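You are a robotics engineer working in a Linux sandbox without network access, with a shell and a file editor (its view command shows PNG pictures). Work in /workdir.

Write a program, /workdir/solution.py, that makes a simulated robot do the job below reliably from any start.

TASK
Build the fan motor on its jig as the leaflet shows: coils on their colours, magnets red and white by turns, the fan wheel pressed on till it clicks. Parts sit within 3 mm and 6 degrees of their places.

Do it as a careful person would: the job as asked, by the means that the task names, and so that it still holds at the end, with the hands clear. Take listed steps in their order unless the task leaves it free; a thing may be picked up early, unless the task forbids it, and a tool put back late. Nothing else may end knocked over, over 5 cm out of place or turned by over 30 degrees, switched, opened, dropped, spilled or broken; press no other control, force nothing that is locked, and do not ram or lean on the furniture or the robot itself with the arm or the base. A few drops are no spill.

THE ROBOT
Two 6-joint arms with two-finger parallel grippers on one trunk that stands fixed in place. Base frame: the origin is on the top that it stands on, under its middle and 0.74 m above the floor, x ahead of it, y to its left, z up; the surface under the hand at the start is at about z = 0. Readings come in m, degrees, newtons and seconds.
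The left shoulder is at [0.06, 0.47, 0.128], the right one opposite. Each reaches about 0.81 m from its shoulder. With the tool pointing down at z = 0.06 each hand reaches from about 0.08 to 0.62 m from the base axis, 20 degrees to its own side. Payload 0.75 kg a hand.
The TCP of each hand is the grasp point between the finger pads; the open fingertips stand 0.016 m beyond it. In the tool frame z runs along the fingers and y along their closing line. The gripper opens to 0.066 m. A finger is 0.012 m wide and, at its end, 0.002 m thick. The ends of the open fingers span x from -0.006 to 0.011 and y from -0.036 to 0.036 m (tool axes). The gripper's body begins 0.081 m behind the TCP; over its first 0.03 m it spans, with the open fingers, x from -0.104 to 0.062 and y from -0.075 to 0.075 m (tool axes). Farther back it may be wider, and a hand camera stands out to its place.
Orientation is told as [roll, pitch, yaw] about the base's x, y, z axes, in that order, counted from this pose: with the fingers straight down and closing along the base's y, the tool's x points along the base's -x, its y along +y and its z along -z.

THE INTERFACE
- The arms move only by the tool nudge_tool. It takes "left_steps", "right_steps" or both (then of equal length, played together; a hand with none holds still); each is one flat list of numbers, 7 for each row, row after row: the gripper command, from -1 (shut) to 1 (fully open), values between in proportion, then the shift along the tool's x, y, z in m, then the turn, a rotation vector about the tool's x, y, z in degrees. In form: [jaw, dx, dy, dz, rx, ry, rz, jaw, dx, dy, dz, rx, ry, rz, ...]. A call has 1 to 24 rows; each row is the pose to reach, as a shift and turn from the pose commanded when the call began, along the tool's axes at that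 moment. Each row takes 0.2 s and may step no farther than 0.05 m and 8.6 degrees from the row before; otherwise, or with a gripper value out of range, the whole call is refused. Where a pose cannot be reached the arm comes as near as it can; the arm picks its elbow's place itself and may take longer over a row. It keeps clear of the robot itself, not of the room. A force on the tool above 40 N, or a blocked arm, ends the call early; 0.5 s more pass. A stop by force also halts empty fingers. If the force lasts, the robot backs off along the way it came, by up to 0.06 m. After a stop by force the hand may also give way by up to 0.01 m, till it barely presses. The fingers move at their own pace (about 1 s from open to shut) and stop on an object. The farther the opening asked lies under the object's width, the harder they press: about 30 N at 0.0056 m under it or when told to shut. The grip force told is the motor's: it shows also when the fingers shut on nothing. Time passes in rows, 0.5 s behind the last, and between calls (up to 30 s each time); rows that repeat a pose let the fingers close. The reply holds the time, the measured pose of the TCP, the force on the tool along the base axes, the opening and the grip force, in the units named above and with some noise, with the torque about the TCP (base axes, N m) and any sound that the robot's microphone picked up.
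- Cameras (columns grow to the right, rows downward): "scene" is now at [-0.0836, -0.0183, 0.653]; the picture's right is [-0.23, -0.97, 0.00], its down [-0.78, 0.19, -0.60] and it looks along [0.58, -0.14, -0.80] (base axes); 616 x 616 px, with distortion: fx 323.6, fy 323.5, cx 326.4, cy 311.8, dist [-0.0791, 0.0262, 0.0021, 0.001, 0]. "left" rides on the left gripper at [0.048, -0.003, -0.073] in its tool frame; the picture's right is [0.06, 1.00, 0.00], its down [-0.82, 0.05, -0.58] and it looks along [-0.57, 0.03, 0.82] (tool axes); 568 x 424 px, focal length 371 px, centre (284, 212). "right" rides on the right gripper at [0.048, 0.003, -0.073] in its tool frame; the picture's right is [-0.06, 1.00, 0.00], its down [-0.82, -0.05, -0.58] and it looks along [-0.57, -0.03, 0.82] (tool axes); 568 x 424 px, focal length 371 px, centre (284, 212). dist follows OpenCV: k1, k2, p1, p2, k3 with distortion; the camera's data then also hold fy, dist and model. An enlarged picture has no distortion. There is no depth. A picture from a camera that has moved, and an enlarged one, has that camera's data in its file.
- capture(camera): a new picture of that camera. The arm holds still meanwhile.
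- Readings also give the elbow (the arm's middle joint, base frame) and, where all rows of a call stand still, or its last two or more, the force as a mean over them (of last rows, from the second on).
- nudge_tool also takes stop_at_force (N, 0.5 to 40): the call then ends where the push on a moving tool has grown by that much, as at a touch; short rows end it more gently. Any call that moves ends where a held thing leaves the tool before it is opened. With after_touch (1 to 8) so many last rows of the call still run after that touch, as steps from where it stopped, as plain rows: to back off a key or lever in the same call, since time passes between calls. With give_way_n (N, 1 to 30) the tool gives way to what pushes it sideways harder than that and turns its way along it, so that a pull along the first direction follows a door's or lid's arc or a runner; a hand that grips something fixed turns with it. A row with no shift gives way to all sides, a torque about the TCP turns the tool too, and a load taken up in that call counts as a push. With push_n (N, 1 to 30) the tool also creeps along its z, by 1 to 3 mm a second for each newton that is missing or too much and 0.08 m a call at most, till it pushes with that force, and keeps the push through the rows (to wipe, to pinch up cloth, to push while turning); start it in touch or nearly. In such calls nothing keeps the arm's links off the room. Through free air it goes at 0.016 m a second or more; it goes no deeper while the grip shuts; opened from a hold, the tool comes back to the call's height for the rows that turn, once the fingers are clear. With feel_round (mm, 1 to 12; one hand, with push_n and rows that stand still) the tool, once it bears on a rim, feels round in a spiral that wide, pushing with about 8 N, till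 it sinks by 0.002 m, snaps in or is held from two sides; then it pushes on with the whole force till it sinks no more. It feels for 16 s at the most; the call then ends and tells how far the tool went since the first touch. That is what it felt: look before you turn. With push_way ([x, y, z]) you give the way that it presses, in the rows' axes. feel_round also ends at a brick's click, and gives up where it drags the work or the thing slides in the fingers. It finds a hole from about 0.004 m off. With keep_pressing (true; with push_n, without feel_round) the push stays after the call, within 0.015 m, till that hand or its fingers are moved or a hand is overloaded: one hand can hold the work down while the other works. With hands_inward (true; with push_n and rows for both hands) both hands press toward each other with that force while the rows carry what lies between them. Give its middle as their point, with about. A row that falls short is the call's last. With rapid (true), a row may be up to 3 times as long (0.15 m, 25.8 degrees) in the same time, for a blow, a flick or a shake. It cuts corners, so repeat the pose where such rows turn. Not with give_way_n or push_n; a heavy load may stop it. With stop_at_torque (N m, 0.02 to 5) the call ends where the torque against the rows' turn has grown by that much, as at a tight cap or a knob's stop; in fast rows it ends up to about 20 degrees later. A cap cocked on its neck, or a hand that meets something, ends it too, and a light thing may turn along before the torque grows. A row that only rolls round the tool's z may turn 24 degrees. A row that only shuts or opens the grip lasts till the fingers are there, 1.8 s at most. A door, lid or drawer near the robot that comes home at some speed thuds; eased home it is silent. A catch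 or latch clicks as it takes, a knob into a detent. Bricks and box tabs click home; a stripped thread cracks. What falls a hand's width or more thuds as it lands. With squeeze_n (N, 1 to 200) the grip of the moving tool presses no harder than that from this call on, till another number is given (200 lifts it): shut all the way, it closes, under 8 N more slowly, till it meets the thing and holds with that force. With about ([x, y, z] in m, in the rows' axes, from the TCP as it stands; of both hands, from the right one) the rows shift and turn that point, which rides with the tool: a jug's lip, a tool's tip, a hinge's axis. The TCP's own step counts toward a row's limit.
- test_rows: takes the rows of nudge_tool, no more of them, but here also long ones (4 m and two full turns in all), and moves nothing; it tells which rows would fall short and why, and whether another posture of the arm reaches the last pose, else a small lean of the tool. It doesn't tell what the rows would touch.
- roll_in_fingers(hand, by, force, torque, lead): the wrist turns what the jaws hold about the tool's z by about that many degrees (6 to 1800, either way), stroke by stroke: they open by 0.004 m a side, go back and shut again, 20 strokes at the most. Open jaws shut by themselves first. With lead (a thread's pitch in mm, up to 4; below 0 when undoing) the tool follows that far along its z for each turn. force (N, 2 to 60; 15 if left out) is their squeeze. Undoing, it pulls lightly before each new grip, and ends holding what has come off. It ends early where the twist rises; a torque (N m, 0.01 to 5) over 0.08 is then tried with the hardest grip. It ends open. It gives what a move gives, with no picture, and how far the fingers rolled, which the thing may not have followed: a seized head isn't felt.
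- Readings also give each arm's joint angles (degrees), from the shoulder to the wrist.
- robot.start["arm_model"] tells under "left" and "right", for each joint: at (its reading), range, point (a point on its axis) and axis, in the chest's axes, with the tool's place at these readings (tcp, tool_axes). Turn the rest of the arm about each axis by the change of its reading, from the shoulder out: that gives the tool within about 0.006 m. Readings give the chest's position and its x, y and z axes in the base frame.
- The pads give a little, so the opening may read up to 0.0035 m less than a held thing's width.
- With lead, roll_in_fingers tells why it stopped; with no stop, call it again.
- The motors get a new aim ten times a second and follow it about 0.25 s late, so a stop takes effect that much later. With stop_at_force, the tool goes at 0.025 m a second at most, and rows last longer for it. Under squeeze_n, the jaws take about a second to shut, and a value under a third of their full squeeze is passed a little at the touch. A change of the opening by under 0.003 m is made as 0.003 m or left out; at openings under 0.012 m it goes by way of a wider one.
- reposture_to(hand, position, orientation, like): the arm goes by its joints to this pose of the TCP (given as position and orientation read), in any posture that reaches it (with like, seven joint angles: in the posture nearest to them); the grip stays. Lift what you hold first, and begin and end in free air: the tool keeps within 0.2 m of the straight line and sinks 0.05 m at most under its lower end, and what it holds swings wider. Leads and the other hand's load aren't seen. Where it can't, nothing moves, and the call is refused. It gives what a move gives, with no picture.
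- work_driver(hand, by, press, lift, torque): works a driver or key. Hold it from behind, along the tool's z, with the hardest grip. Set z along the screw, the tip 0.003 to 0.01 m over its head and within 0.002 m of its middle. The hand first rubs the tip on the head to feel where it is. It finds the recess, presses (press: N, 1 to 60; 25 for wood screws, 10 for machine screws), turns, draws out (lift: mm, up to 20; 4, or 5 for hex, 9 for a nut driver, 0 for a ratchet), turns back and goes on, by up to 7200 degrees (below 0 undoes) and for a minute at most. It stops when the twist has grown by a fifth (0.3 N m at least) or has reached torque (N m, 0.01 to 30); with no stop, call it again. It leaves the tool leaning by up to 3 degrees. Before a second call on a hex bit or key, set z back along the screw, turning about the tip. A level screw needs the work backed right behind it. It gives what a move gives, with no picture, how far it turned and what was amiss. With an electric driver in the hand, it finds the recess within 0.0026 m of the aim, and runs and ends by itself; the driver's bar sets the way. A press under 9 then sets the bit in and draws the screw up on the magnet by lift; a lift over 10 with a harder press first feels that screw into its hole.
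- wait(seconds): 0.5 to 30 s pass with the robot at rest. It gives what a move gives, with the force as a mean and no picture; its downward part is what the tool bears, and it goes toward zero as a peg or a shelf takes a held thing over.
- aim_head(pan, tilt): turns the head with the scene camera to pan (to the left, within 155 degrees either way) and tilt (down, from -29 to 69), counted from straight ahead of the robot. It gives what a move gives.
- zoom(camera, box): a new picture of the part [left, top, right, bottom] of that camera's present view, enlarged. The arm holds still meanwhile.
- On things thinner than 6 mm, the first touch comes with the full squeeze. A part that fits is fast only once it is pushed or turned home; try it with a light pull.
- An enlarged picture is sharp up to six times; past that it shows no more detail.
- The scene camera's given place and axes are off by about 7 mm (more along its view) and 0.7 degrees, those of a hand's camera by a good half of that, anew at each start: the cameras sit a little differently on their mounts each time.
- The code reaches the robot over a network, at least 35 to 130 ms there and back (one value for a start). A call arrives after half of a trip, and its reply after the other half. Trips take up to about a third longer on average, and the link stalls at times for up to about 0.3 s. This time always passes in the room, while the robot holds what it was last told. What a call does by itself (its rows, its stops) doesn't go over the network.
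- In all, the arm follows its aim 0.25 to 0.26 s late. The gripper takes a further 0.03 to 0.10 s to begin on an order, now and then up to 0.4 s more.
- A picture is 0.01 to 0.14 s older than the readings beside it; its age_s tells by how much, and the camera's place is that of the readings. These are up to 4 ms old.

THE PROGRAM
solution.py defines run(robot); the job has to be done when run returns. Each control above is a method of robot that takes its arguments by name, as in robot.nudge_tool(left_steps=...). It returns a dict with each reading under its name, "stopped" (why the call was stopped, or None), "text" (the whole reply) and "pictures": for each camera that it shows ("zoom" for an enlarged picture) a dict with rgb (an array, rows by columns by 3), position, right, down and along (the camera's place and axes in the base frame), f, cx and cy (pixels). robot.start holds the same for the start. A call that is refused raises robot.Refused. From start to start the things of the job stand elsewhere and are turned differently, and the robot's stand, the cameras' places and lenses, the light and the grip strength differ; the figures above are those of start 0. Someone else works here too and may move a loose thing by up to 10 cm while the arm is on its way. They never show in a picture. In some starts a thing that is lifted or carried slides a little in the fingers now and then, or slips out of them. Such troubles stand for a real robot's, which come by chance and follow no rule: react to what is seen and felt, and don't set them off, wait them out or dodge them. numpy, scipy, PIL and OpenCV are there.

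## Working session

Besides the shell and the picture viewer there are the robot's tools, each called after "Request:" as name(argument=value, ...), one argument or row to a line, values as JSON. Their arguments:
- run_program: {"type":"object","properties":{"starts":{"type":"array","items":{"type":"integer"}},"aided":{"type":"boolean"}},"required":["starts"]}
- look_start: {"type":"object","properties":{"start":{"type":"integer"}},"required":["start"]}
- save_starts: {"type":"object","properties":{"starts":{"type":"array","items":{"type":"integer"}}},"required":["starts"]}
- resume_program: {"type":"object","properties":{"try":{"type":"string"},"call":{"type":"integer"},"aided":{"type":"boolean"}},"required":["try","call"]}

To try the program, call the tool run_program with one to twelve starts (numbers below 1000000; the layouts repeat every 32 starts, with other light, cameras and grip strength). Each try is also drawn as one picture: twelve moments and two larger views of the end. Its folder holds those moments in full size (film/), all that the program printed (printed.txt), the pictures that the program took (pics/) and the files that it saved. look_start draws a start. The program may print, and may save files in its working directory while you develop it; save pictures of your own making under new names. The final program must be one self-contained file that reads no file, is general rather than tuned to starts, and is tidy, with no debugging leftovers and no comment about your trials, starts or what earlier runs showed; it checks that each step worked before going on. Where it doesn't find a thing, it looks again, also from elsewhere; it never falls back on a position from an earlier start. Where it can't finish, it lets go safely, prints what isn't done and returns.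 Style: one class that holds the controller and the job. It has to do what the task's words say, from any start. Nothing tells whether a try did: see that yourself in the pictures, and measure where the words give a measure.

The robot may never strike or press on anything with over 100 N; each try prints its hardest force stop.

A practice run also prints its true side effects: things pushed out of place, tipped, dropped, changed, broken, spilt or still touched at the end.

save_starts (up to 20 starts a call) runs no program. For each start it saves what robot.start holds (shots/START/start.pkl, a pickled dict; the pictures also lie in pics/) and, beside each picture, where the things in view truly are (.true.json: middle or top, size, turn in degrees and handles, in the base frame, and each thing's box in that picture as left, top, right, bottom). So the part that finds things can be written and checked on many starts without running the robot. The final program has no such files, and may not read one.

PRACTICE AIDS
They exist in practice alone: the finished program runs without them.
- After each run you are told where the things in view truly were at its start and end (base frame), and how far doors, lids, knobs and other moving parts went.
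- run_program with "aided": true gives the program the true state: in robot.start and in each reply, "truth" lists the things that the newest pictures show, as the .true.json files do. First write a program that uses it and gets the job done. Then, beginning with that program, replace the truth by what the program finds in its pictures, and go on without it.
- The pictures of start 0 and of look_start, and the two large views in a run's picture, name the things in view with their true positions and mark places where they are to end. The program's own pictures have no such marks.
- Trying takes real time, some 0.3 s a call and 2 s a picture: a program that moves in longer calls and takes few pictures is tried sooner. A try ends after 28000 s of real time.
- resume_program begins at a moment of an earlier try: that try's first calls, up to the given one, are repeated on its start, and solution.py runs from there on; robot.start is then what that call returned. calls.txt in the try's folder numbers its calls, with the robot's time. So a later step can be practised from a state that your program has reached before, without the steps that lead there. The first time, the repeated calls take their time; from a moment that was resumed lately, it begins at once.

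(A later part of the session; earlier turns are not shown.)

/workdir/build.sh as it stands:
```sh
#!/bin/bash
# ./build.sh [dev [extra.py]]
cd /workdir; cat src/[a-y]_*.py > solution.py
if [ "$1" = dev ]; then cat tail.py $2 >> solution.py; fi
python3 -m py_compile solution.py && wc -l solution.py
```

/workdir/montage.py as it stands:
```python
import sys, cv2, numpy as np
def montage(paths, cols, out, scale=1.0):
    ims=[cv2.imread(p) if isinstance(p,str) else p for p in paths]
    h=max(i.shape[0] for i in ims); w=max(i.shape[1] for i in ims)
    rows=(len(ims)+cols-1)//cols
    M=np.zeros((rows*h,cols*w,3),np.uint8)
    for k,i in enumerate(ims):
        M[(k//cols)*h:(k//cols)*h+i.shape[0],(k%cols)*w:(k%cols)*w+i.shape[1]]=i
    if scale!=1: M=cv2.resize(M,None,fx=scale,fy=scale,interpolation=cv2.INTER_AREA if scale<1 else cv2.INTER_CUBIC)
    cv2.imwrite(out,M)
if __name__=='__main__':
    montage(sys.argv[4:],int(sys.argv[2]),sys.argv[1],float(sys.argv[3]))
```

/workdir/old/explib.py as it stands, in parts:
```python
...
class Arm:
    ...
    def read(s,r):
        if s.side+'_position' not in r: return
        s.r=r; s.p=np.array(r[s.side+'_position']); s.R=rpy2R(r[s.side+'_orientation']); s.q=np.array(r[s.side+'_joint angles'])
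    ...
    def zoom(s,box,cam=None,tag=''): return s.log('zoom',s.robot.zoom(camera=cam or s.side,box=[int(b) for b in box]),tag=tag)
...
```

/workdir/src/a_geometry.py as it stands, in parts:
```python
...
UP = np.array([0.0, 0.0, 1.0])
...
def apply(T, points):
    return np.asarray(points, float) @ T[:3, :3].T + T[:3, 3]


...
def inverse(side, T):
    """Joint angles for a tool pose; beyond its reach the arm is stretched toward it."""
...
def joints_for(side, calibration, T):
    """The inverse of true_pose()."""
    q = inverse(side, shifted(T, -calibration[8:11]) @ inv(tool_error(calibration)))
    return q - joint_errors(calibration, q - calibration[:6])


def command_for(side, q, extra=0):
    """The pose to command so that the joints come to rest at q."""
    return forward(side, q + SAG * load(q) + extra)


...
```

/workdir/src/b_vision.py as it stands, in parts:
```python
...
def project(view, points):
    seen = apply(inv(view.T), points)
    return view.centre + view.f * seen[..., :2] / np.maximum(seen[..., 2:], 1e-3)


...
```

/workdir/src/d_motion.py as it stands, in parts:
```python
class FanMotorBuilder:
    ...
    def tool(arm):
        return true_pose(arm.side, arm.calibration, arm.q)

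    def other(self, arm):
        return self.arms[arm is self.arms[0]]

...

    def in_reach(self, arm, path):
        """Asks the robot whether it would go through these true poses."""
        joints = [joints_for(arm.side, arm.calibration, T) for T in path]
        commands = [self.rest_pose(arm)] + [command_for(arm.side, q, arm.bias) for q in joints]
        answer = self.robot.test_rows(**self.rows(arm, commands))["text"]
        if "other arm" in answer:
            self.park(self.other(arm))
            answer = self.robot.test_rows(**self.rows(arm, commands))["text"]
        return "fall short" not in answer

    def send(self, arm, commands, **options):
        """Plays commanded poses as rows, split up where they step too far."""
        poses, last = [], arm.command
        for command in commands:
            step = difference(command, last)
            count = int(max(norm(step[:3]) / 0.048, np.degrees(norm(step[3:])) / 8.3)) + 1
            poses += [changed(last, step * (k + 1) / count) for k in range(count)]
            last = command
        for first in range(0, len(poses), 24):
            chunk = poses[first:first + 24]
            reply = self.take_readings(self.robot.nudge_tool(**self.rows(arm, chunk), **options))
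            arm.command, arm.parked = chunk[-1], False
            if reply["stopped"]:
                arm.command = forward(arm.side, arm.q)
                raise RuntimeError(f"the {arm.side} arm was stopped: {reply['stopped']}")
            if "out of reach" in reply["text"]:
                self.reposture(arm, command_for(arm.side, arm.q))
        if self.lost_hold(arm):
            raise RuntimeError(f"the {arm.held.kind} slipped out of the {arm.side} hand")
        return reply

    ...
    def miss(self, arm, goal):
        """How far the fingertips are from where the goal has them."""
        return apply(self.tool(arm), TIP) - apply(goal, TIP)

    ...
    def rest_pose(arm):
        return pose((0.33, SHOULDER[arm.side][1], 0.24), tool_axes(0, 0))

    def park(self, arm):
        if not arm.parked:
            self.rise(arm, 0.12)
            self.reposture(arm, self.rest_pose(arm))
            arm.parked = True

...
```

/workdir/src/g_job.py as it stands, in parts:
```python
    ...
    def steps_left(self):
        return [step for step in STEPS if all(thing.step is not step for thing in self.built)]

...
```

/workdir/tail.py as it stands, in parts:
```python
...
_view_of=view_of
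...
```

```bash
cd /workdir && awk '/PICK rotor/{f=1} f{print} /SEATED rotor/{exit}' runs/026_start33/log.txt | cut -c1-150; grep -n -B14 "PICK rotor" runs/026_start33/log.txt | cut -c1-150; tail -3 runs/026_start33/log.txt | cut -c1-250
```

```text
#577 PICK rotor disc right [126 -157 -0] cost 0.0 lean 0 pick 80 place 67 lift 0 t=691
#579    lock locate_loose rotor disc s0.89 n155 [1.3 0.2 -0.4] [0.0 -0.0 -0.2]
#581    settle 2 [0.1 -0.2 0.8]
#582    gap 0.0 -> 28.9 [0.5 0.3 -0.2]
#584    lock locate_held rotor disc s0.81 n112 [-0.2 -0.9 0.5] [0.1 -0.0 0.0]
#587    lock locate_held rotor disc s0.81 n111 [-0.4 -0.9 0.7] [0.1 -0.0 0.1]
#590    settle 3 [-0.1 0.6 -0.9]
#591    lock locate_held rotor disc s0.82 n113 [-0.4 -0.9 0.7] [0.1 -0.1 0.1]
#593    settle 2 [-0.5 0.2 -1.7]
#596    lower 3 floor 0 [0.9 2.0 11.0] F [1.4, 1.8, 9.2]
#598    lock locate_held rotor disc s0.74 n100 [-1.0 -2.4 0.8] [-4.1 1.8 -1.3]
#599    settle 1 [0.4 0.3 -1.6]
#601    lower 2 floor 0 [0.9 1.7 10.8] F [1.5, 3.1, 9.8]
#603    lock locate_held rotor disc s0.74 n98 [-1.5 -3.5 0.7] [-7.4 3.1 -1.9]
#605    settle 2 [-0.4 0.4 -0.6]
#608    lower 3 floor 0 [1.3 2.0 11.2] F [1.6, 2.0, 10.8]
#610    lock locate_held rotor disc s0.78 n103 [-1.7 -4.2 0.5] [-9.2 3.9 -2.2]
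#612    settle 2 [0.6 0.4 0.3]
#615    lower 3 floor 0 [1.2 1.7 11.3] F [-0.1, -0.1, 10.6]
#617    lock locate_held rotor disc s0.80 n104 [-1.9 -5.0 0.5] [-11.3 4.3 -2.8]
#619    settle 2 [-0.5 0.2 -0.2]
#622    lower 3 floor 0 [1.4 2.1 11.9] F [-0.7, -2.5, 5.3]
#624    lock locate_held rotor disc s0.79 n101 [-1.9 -5.3 0.2] [-12.1 4.7 -2.8]
#625    settle 1 [-0.3 0.1 0.6]
#629    lower 4 floor 0 [0.2 0.3 0.1] F [-2.3, -2.4, -0.3]
#630    gap 34.9 -> 34.7 [-0.5 -0.6 0.5]
#633    lock locate_built jig s0.90 n104 [-1.0 -0.7 0.0] [0.0 0.0 -0.1]
#633    lock confirm rotor disc s0.93 n198 [0.8 -0.4 0.0] [-0.0 -0.1 -0.0]
#633 SEATED rotor disc [340.6 -42.4 34.8] 0 [([0.341, -0.049, 0.048], [0.035, 0.062], 150.0, 0)]
270-#570    lock locate_built stator board s0.84 n100 [0.0 -0.1 -0.2] [0.1 0.0 -0.2]
271-#570    lock confirm red coil s0.95 n75 [0.2 0.2 0.3] [0.9 -0.1 0.0]
272-#570    lock confirm red coil s0.98 n78 [0.4 0.2 0.0] [0.5 -0.9 0.0]
273-#570    lock confirm red coil s0.81 n61 [-0.0 0.5 0.3] [0.9 0.1 0.0]
274-#570    lock confirm yellow coil s0.99 n66 [0.0 -0.2 0.4] [-0.1 -0.2 -0.0]
275-#570    lock confirm yellow coil s0.93 n71 [0.2 -0.4 0.2] [-0.3 0.0 0.0]
276-#570    lock confirm yellow coil s0.86 n69 [0.4 0.2 -0.2] [-0.4 -0.3 -0.0]
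277-#570    lock confirm blue coil s0.97 n73 [-0.4 -0.5 0.6] [0.1 0.4 0.0]
278-#570    lock confirm blue coil s0.88 n72 [-0.4 -1.0 1.1] [-1.4 1.0 -0.0]
279-#570    lock confirm blue coil s0.94 n71 [0.4 -0.5 0.7] [-1.0 0.5 -0.0]
280-#570    lock confirm bearing s0.91 n126 [-0.1 -0.1 -1.4] [0.5 -0.6 -0.0]
281-#573    lock locate_loose rotor disc s0.89 n199 [2.9 2.3 -1.2] [-0.2 -0.0 -0.1]
282-#575    lock locate_built stator board s0.86 n104 [1.0 1.2 0.3] [-0.0 -0.0 0.1]
283-#577    lock locate_loose rotor disc s0.90 n204 [-1.3 -0.3 -0.0] [-0.1 0.0 -0.1]
284:#577 PICK rotor disc right [126 -157 -0] cost 0.0 lean 0 pick 80 place 67 lift 0 t=691
#862 left cal [1.2 0.3 0.2 -4.6 -1.2 1.8 -0.3 -0.9] [-3.8 12.5 3.0 -0.4 -0.7 -0.0] bias [-0.06 -0.40 0.53 -0.13 -0.24 0.02]
#862 right cal [-0.2 -0.3 -0.2 3.8 1.9 -0.6 0.0 -0.6] [11.1 -1.5 0.3 -1.0 -0.3 0.3] bias [0.01 -0.02 0.11 0.02 0.11 0.04]
#862 PRINT t=1094 built 20 clicked True notseated 0 setdown 0
```

```bash
cd /workdir && cat dev.py show.py crop.py; python3 show.py 026_start33 41 56 63 154
```

```text
import glob,json,pickle,sys,time,os
open('/workdir/tmp/all.py','w').write(''.join(open(_f).read() for _f in sorted(glob.glob('/workdir/src/[a-y]_*.py')))); exec(compile(open('/workdir/tmp/all.py').read(),'/workdir/tmp/all.py','exec'))
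from montage import montage
np.set_printoptions(suppress=True,linewidth=200,precision=2,floatmode='fixed',sign=' ')
def loadpic(path):
    d=json.load(open(path[:-4]+'.json')); d['rgb']=cv2.imread(path)[...,::-1].copy(); return d
def mkview(p):
    v=view_of(p); v.rgb=np.asarray(p['rgb']); return v
def darkblind(v):
    m=(v.image.max(2)<30)&(v.image.max(2)-v.image.min(2)<8)
    m=cv2.morphologyEx(m.astype(np.uint8),cv2.MORPH_OPEN,np.ones((25,25),np.uint8)); v.clear[cv2.dilate(m,np.ones((13,13),np.uint8))>0]=0; return v
def draw(v,model,T,others=(),scale=1,img=None):
    im=np.ascontiguousarray(cv2.resize(v.rgb[...,::-1],None,fx=scale,fy=scale,interpolation=cv2.INTER_CUBIC)) if img is None else img
    E=exposed(v,model,T,others)
    if len(E): E=E[in_picture(v,apply(T,E[:,PLACE]))]
    if len(E)==0: return im
    f,n,w=find_edges(v,E,T,2); uv=project(v,apply(T,E[:,PLACE])); r=((f-uv)*n).sum(1)
    for p,ri,wi in zip(uv,r,w): cv2.circle(im,tuple(int(x) for x in np.round(((p+.5)*scale-.5)*4)),3,(0,255,0) if abs(ri)<1 and wi>.3 else (255,0,255),-1,cv2.LINE_AA,2)
    return im
def ortho(v,T,z,half,cell):
    s=np.arange(-half,half,cell)+cell/2; P=np.dstack(np.broadcast_arrays(-s[:,None],-s[None,:],z))
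    return np.ascontiguousarray(cv2.remap(v.rgb,project(v,apply(T,P)).astype(np.float32),None,cv2.INTER_CUBIC)[...,::-1])
def refine(model,obs,fixed=(),rounds=3,reach=3,sig=2.0):
    """obs: list of NS(view,T,expected,cov,others). Per edge group: inward and z offset (mm)."""
    from scipy.optimize import least_squares
    from scipy.sparse import lil_matrix
    E0=np.c_[model.edges,np.zeros(len(model.edges))]
    key=np.round(np.c_[E0[:,2]*1e3,E0[:,CUE],E0[:,WEIGHT],E0[:,SIDE],np.abs(E0[:,TANGENT][:,0])==1,np.abs(E0[:,TANGENT][:,1])==1],2)
    keys,g=np.unique(key,axis=0,return_inverse=True); E0[:,14]=g.ravel(); G=len(keys); x=np.zeros((G,2))
    def moved(E,x):
        E=E.copy(); k=E[:,14].astype(int); E[:,PLACE]+=1e-3*(-x[k,:1]*E[:,INWARD]+x[k,1:]*UP); return E
    for rd in range(rounds):
        m=NS(**{**vars(model),'edges':moved(E0,x)}); H=np.zeros((2*G,2*G)); b=np.zeros(2*G); st=np.zeros((G,3))
        for o in obs:
            r=fit(o.view,m,o.T,o.expected,o.cov,o.others,(reach+2,reach)); o.T=r.T; o.score=r.score
            E=exposed(o.view,m,o.T,o.others); E=E[in_picture(o.view,apply(o.T,E[:,PLACE]))]
            f,n,w=find_edges(o.view,E,o.T,reach); P=apply(o.T,E[:,PLACE]); miss=((f-project(o.view,P))*n).sum(1); q=apply(inv(o.view.T),P)
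            S=(np.c_[n,-(n*q[:,:2]).sum(1)/q[:,2]]*o.view.f/q[:,2:])@o.view.T[:3,:3].T; Jp=np.c_[S,np.cross(P-o.T[:3,3],S)]
            k=E[:,14].astype(int); Jx=np.zeros((len(E),2*G)); i=np.arange(len(E))
            Jx[i,2*k]=-(S*(E[:,INWARD]@o.T[:3,:3].T)).sum(1)*1e-3; Jx[i,2*k+1]=S@o.T[:3,2]*1e-3
            ww=w/(1+(miss/(1.0 if rd<rounds-1 else .5))**2); A=Jp.T@(Jp*ww[:,None])+inv(o.cov); B=Jx.T@(Jp*ww[:,None])
            H+=Jx.T@(Jx*ww[:,None])-B@np.linalg.solve(A,B.T); b+=Jx.T@(ww*miss)-B@np.linalg.solve(A,Jp.T@(ww*miss)-inv(o.cov)@difference(o.T,o.expected))
            np.add.at(st,k,np.c_[np.ones(len(E)),w*(abs(miss)<1),w])
        pr=np.ones((G,2))/sig**2
        for k,j in fixed: pr[k,j]=1e9
        H+=np.diag(pr.ravel()); x+=np.linalg.solve(H,b-(pr*x).ravel()).reshape(G,2)
    sd=np.sqrt(np.diag(inv(H))).reshape(G,2)
    for k in range(G): print(k,keys[k],'out,dz',x[k],'sd',sd[k],'n %d match %.2f strength %.2f'%(st[k,0],st[k,1]/max(1,st[k,0]),st[k,2]/max(1,st[k,0])))
    return NS(**{**vars(model),'edges':moved(E0,x)})
def loadlog(run):
    d=glob.glob(f'/workdir/runs/{run}*')[0]; L,J=pickle.load(open(d+'/log.pkl','rb')); out=[]
    for e in L:
        rgb=cv2.imdecode(J[e['call']],1); v=NS(rgb=rgb,image=None,T=e['VT'],f=e['f'],centre=e['centre'],clear=np.unpackbits(e['clear'])[:rgb.shape[0]*rgb.shape[1]].reshape(rgb.shape[:2]))
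        out.append(NS(**{**e,'view':v,'model':e['model'] or MODELS[e['kind']],'others':[NS(model=MODELS[k],T=T) for k,T in e['others']]}))
    return out
def ready(e):
    if e.view.image is None: e.view.image=cv2.GaussianBlur(e.view.rgb.astype(np.float32),(0,0),.7)
    return e
def show(L,calls,cols=3,scale=.75,out='/workdir/tmp/m.png'):
    ims=[]
    for c in calls:
        im=None
        for e in L:
            if e.call==c: im=draw(ready(e).view,e.model,e.T,e.others,img=im); v=e.view
        if im is None: continue
        cv2.drawContours(im,cv2.findContours(v.clear,cv2.RETR_LIST,cv2.CHAIN_APPROX_SIMPLE)[0],-1,(255,200,0),1)
        cv2.putText(im,str(c),(5,415),0,.7,(255,255,255),2); ims.append(im)
    if os.path.exists(out): os.remove(out)
    montage(ims,cols,out,scale)
exec(open('/workdir/dev.py').read())
show(loadlog(sys.argv[1]),[int(x) for x in sys.argv[2:]])
exec(open('/workdir/dev.py').read())
# crop.py RUN:call[:kindword] ... : close-ups of logged fits (expected pose = blue dots)
ims=[]; cache={}
for a in sys.argv[1:]:
    run,c,*k=a.split(':'); L=cache.setdefault(run,None) or loadlog(run); cache[run]=L
    e=ready([e for e in L if e.call==int(c) and (k[0] in e.kind if k else e.model.small)][-1]); S=3
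    im=draw(e.view,e.model,e.T,e.others,scale=S)
    for p in project(e.view,apply(e.expected,exposed(e.view,e.model,e.expected)[:,PLACE])): cv2.circle(im,tuple(int((x+.5)*S) for x in p),1,(255,128,0),-1)
    cv2.drawContours(im,[x*S for x in cv2.findContours(e.view.clear,cv2.RETR_LIST,cv2.CHAIN_APPROX_SIMPLE)[0]],-1,(0,200,255),1)
    c0=(project(e.view,apply(e.expected,(0,0,.008)))*S).astype(int)+900; r=int(S*e.view.f*(e.model.radius+.011)/norm(e.view.T[:3,3]-e.T[:3,3]))
    im=cv2.resize(cv2.copyMakeBorder(im,900,900,900,900,0)[c0[1]-r:c0[1]+r,c0[0]-r:c0[0]+r],(330,330),interpolation=cv2.INTER_AREA); cv2.putText(im,a[-14:],(3,322),0,.5,(255,255,255),1); ims.append(im)
montage(ims,4,'/workdir/tmp/m.png',1)
```

View /workdir/tmp/m.png

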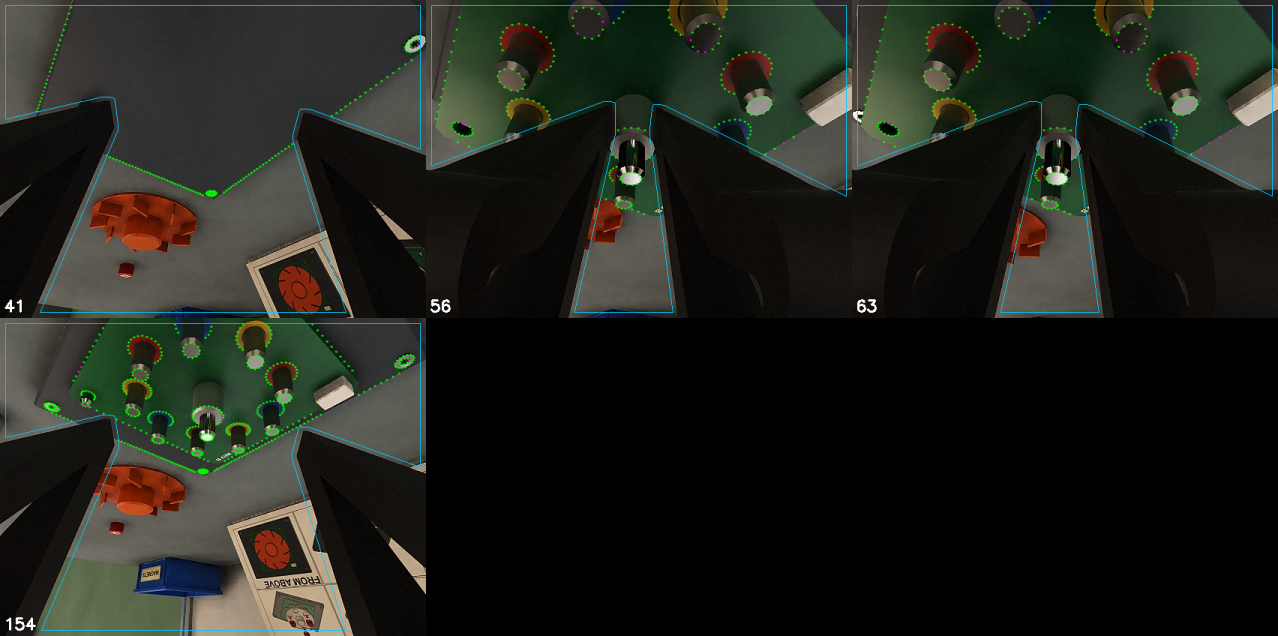

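```bash
cd /workdir && sed -n 64,72p runs/026_start33/calls.txt | cut -c1-250; ls runs/026_start33 runs/026_start33/pics | head -30; cat x.py | head -30
```

```text
64 74.7 s nudge_tool
65 75.5 s nudge_tool
66 76.2 s nudge_tool
67 77.4 s nudge_tool
68 78.6 s nudge_tool
69 79.9 s nudge_tool
70 81.1 s nudge_tool
71 82.5 s nudge_tool
72 83.3 s nudge_tool
runs/026_start33:
calls.txt
film
film.png
hunts.pkl
log.pkl
log.txt
pics
printed.txt
solution.py
states.pkl

runs/026_start33/pics:
000_left.json
000_left.png
000_right.json
000_right.png
000_scene.json
000_scene.png
004_scene.json
004_scene.png
005_zoom.json
005_zoom.png
006_zoom.json
006_zoom.png
007_zoom.json
007_zoom.png
008_zoom.json
008_zoom.png
009_zoom.json
def _build(self):
    arm=self.arms[1]; fan=self.built[-1]
    top=apply(fan.T,(0,0,.025))
    axes=tool_axes(60,0)
    arm.opening=0
    g=pose(top-axes@TIP,axes)
    self.move(arm,shifted(g,.015*UP)); self.open_to(arm,0)
    self.settle(arm,shifted(g,.002*UP),.001,.001)
    self.move(arm,shifted(g,-.002*UP),free=False)
    _say('touch',_f(self.miss(arm,g)),self.robot.last['right_force'])
    q=arm.q.copy(); tip=lambda q:apply(true_pose(arm.side,arm.calibration,q),TIP)
    J=np.array([(tip(q+.01*e)-tip(q))/np.radians(.01) for e in np.eye(6)])
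    C=np.array([.5,.153,.275,.2,.2,0]); base=inverse(arm.side,arm.command); t0=tip(q)
    for n in (6,12,18,24,30,36,42,48,54):
        F=np.array([0,0,-n]); cmd=forward(arm.side,base+C*(J@F))
        try: r=self.send(arm,[changed(arm.command,difference(cmd,arm.command)*k) for k in (.5,1,1)])
        except RuntimeError as e: _say(e); _say(self.robot.last['text'][-300:],self.robot.last['right_force'],_f(tip(arm.q)-t0)); break
        _say('push',n,_f(tip(arm.q)-t0),r['right_force'],_f(difference(cmd,forward(arm.side,base))[:3]),_truth(self,fan))
    self.reposture(arm,shifted(forward(arm.side,arm.q),.05*UP))
    _say('after',_f(self.miss(arm,g)))
    self.park(arm)
    _say(_truth(self,fan))
_B.build=_build
```

```bash
cd /workdir && grep -h "TEXT test_rows" runs/02[56]_*/log.txt | sed 's/^#[0-9]* *//; s/[0-9.]\+/N/g' | sort | uniq -c | sort -rn | head -12 | cut -c1-420; grep -h "TEXT test_rows" runs/026_start35/log.txt | head -2 | cut -c1-600
```

```text
    413 TEXT test_rows None ['left hand would fall short: row N, N (row N: joint N at its end (N is at the shoulder); short by N m and N degrees; another posture of the arm reaches the last pose)']
    268 TEXT test_rows None ['left hand would fall short: row N, N, N (row N: joint N at its end (N is at the shoulder); short by N m and N degrees; another posture of the arm reaches the last pose)']
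    207 TEXT test_rows None ['left hand would fall short: row N, N (row N: the arm would meet the other arm; short by N m and N degrees; no clear posture reaches the last pose from here; it does with the tool turned by [-N, -N, N] degrees about the base axes)']
     70 TEXT test_rows None ['right hand would fall short: row N, N (row N: joint N at its end (N is at the shoulder); short by N m and N degrees; another posture of the arm reaches the last pose)']
     61 TEXT test_rows None ['right hand would fall short: row N, N, N (row N: joint N at its end (N is at the shoulder); short by N m and N degrees; another posture of the arm reaches the last pose)']
     46 TEXT test_rows None ['right hand would fall short: row N, N (row N: the arm would meet the other arm; short by N m and N degrees; another posture of the arm reaches the last pose)']
     38 TEXT test_rows None ['left hand would fall short: row N, N (row N: joint N at its end (N is at the shoulder); short by N m and N degrees; no clear posture reaches the last pose from here; it does with the tool turned by [-N, -N, N] degrees about the base axes)']
     37 TEXT test_rows None ["left hand would fall short: row N (row N: the arm would meet the robot's body; short by N m and N degrees; no clear posture reaches the last pose from here; it does with the tool turned by [-N, N, -N] degrees about the base axes)"]
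     27 TEXT test_rows None ["left hand would fall short: row N (row N: the arm would meet the robot's body; short by N m and N degrees; no clear posture reaches the last pose from here; it does with the tool turned by [N, N, -N] degrees about the base axes)"]
     26 TEXT test_rows None ['left hand would fall short: row N, N (row N: the arm would meet the other arm; short by N m and N degrees; no clear posture reaches the last pose from here; it does with the tool turned by [-N, N, N] degrees about the base axes)']
     20 TEXT test_rows None ['right hand would fall short: row N, N, N (row N: joint N at its end (N is at the shoulder); short by N m and N degrees; no clear posture reaches the last pose from here)']
     18 TEXT test_rows None ["left hand would fall short: row N (row N: the arm would meet the robot's body; short by N m and N degrees; no clear posture reaches the last pose from here; it does with the tool turned by [-N, N, N] degrees about the base axes)"]
#110   TEXT test_rows None ['right hand would fall short: row 2, 3 (row 2: the arm would meet the other arm; short by 0.212 m and 13.0 degrees; another posture of the arm reaches the last pose)']
#168   TEXT test_rows None ['left hand would fall short: row 1, 2 (row 1: joint 6 at its end (1 is at the shoulder); short by 0.375 m and 129.0 degrees; another posture of the arm reaches the last pose)']
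```

```bash
cd /workdir && cp -r src old/src_026 && python3 - <<'E'
import re
p='src/d_motion.py'; s=open(p).read()
old=s[s.index("    def in_reach"):s.index("    def send")]
new='''    def in_reach(self, arm, path):
        """Asks the robot whether it would go, by way of its rest pose, through these true poses."""
        stations = [arm.q, inverse(arm.side, self.rest_pose(arm))]
        stations += [joints_for(arm.side, arm.calibration, T) for T in path]
        rows = self.rows(arm, [command_for(arm.side, q, arm.bias) for start, end in zip(stations, stations[1:])
                               for q in np.linspace(start, end, 5)[1:]])
        answer = self.robot.test_rows(**rows)["text"]
        if "other arm" in answer:
            self.park(self.other(arm))
            answer = self.robot.test_rows(**rows)["text"]
        return "fall short" not in answer

'''
open(p,'w').write(s.replace(old,new))
E
cat > x.py <<'E'
_KEEP=('stator board','bearing','rotor disc','fan wheel')
_sl=_B.steps_left
_B.steps_left=lambda s:[st for st in _sl(s) if st.kind in _KEEP]
_B.undone=lambda s:[st.kind for st in s.steps_left()]
_HOV=[]
_low=_B.lower
def _lower(s,arm,seat,floor=0.0):
    part=arm.held
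    if not part or part.model.small or not part.step: return _low(s,arm,seat,floor)
    whole=_view_of(s.robot.capture(camera='scene')['pictures']['scene']); c=apply(s.built[0].T,.02*UP)
    half=.13*whole.f/apply(inv(whole.T),c)[2]; m=project(whole,c)
    p=s.robot.zoom(camera='scene',box=np.r_[m-half,m+half].tolist())['pictures']['zoom']
    tr=[(t['name'],t['centre'],t.get('yaw')) for t in getattr(s.robot,'truth',[]) if any(k in t['name'] for k in('jig','board','rotor','fan'))]
    e=dict(pic={k:p[k] for k in p},kind=part.kind,side=arm.side,tool=s.tool(arm),in_hand=arm.in_hand,seat=seat,gap=arm.gap,built=[(t.kind,t.T) for t in s.built],truth=tr,steps=[s.miss(arm,seat)],call=_N[0])
    mv=s.move
    def move(a,*x,**k):
        mv(a,*x,**k); e['steps'].append(s.miss(arm,seat))
    s.move=move
    try: r=_low(s,arm,seat,floor)
    finally: del s.move
    e['reached']=r; _HOV.append(e); _pk.dump(_HOV,open('hover.pkl','wb')); return r
_B.lower=_lower
E
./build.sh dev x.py
```

```text
1520 solution.py
```

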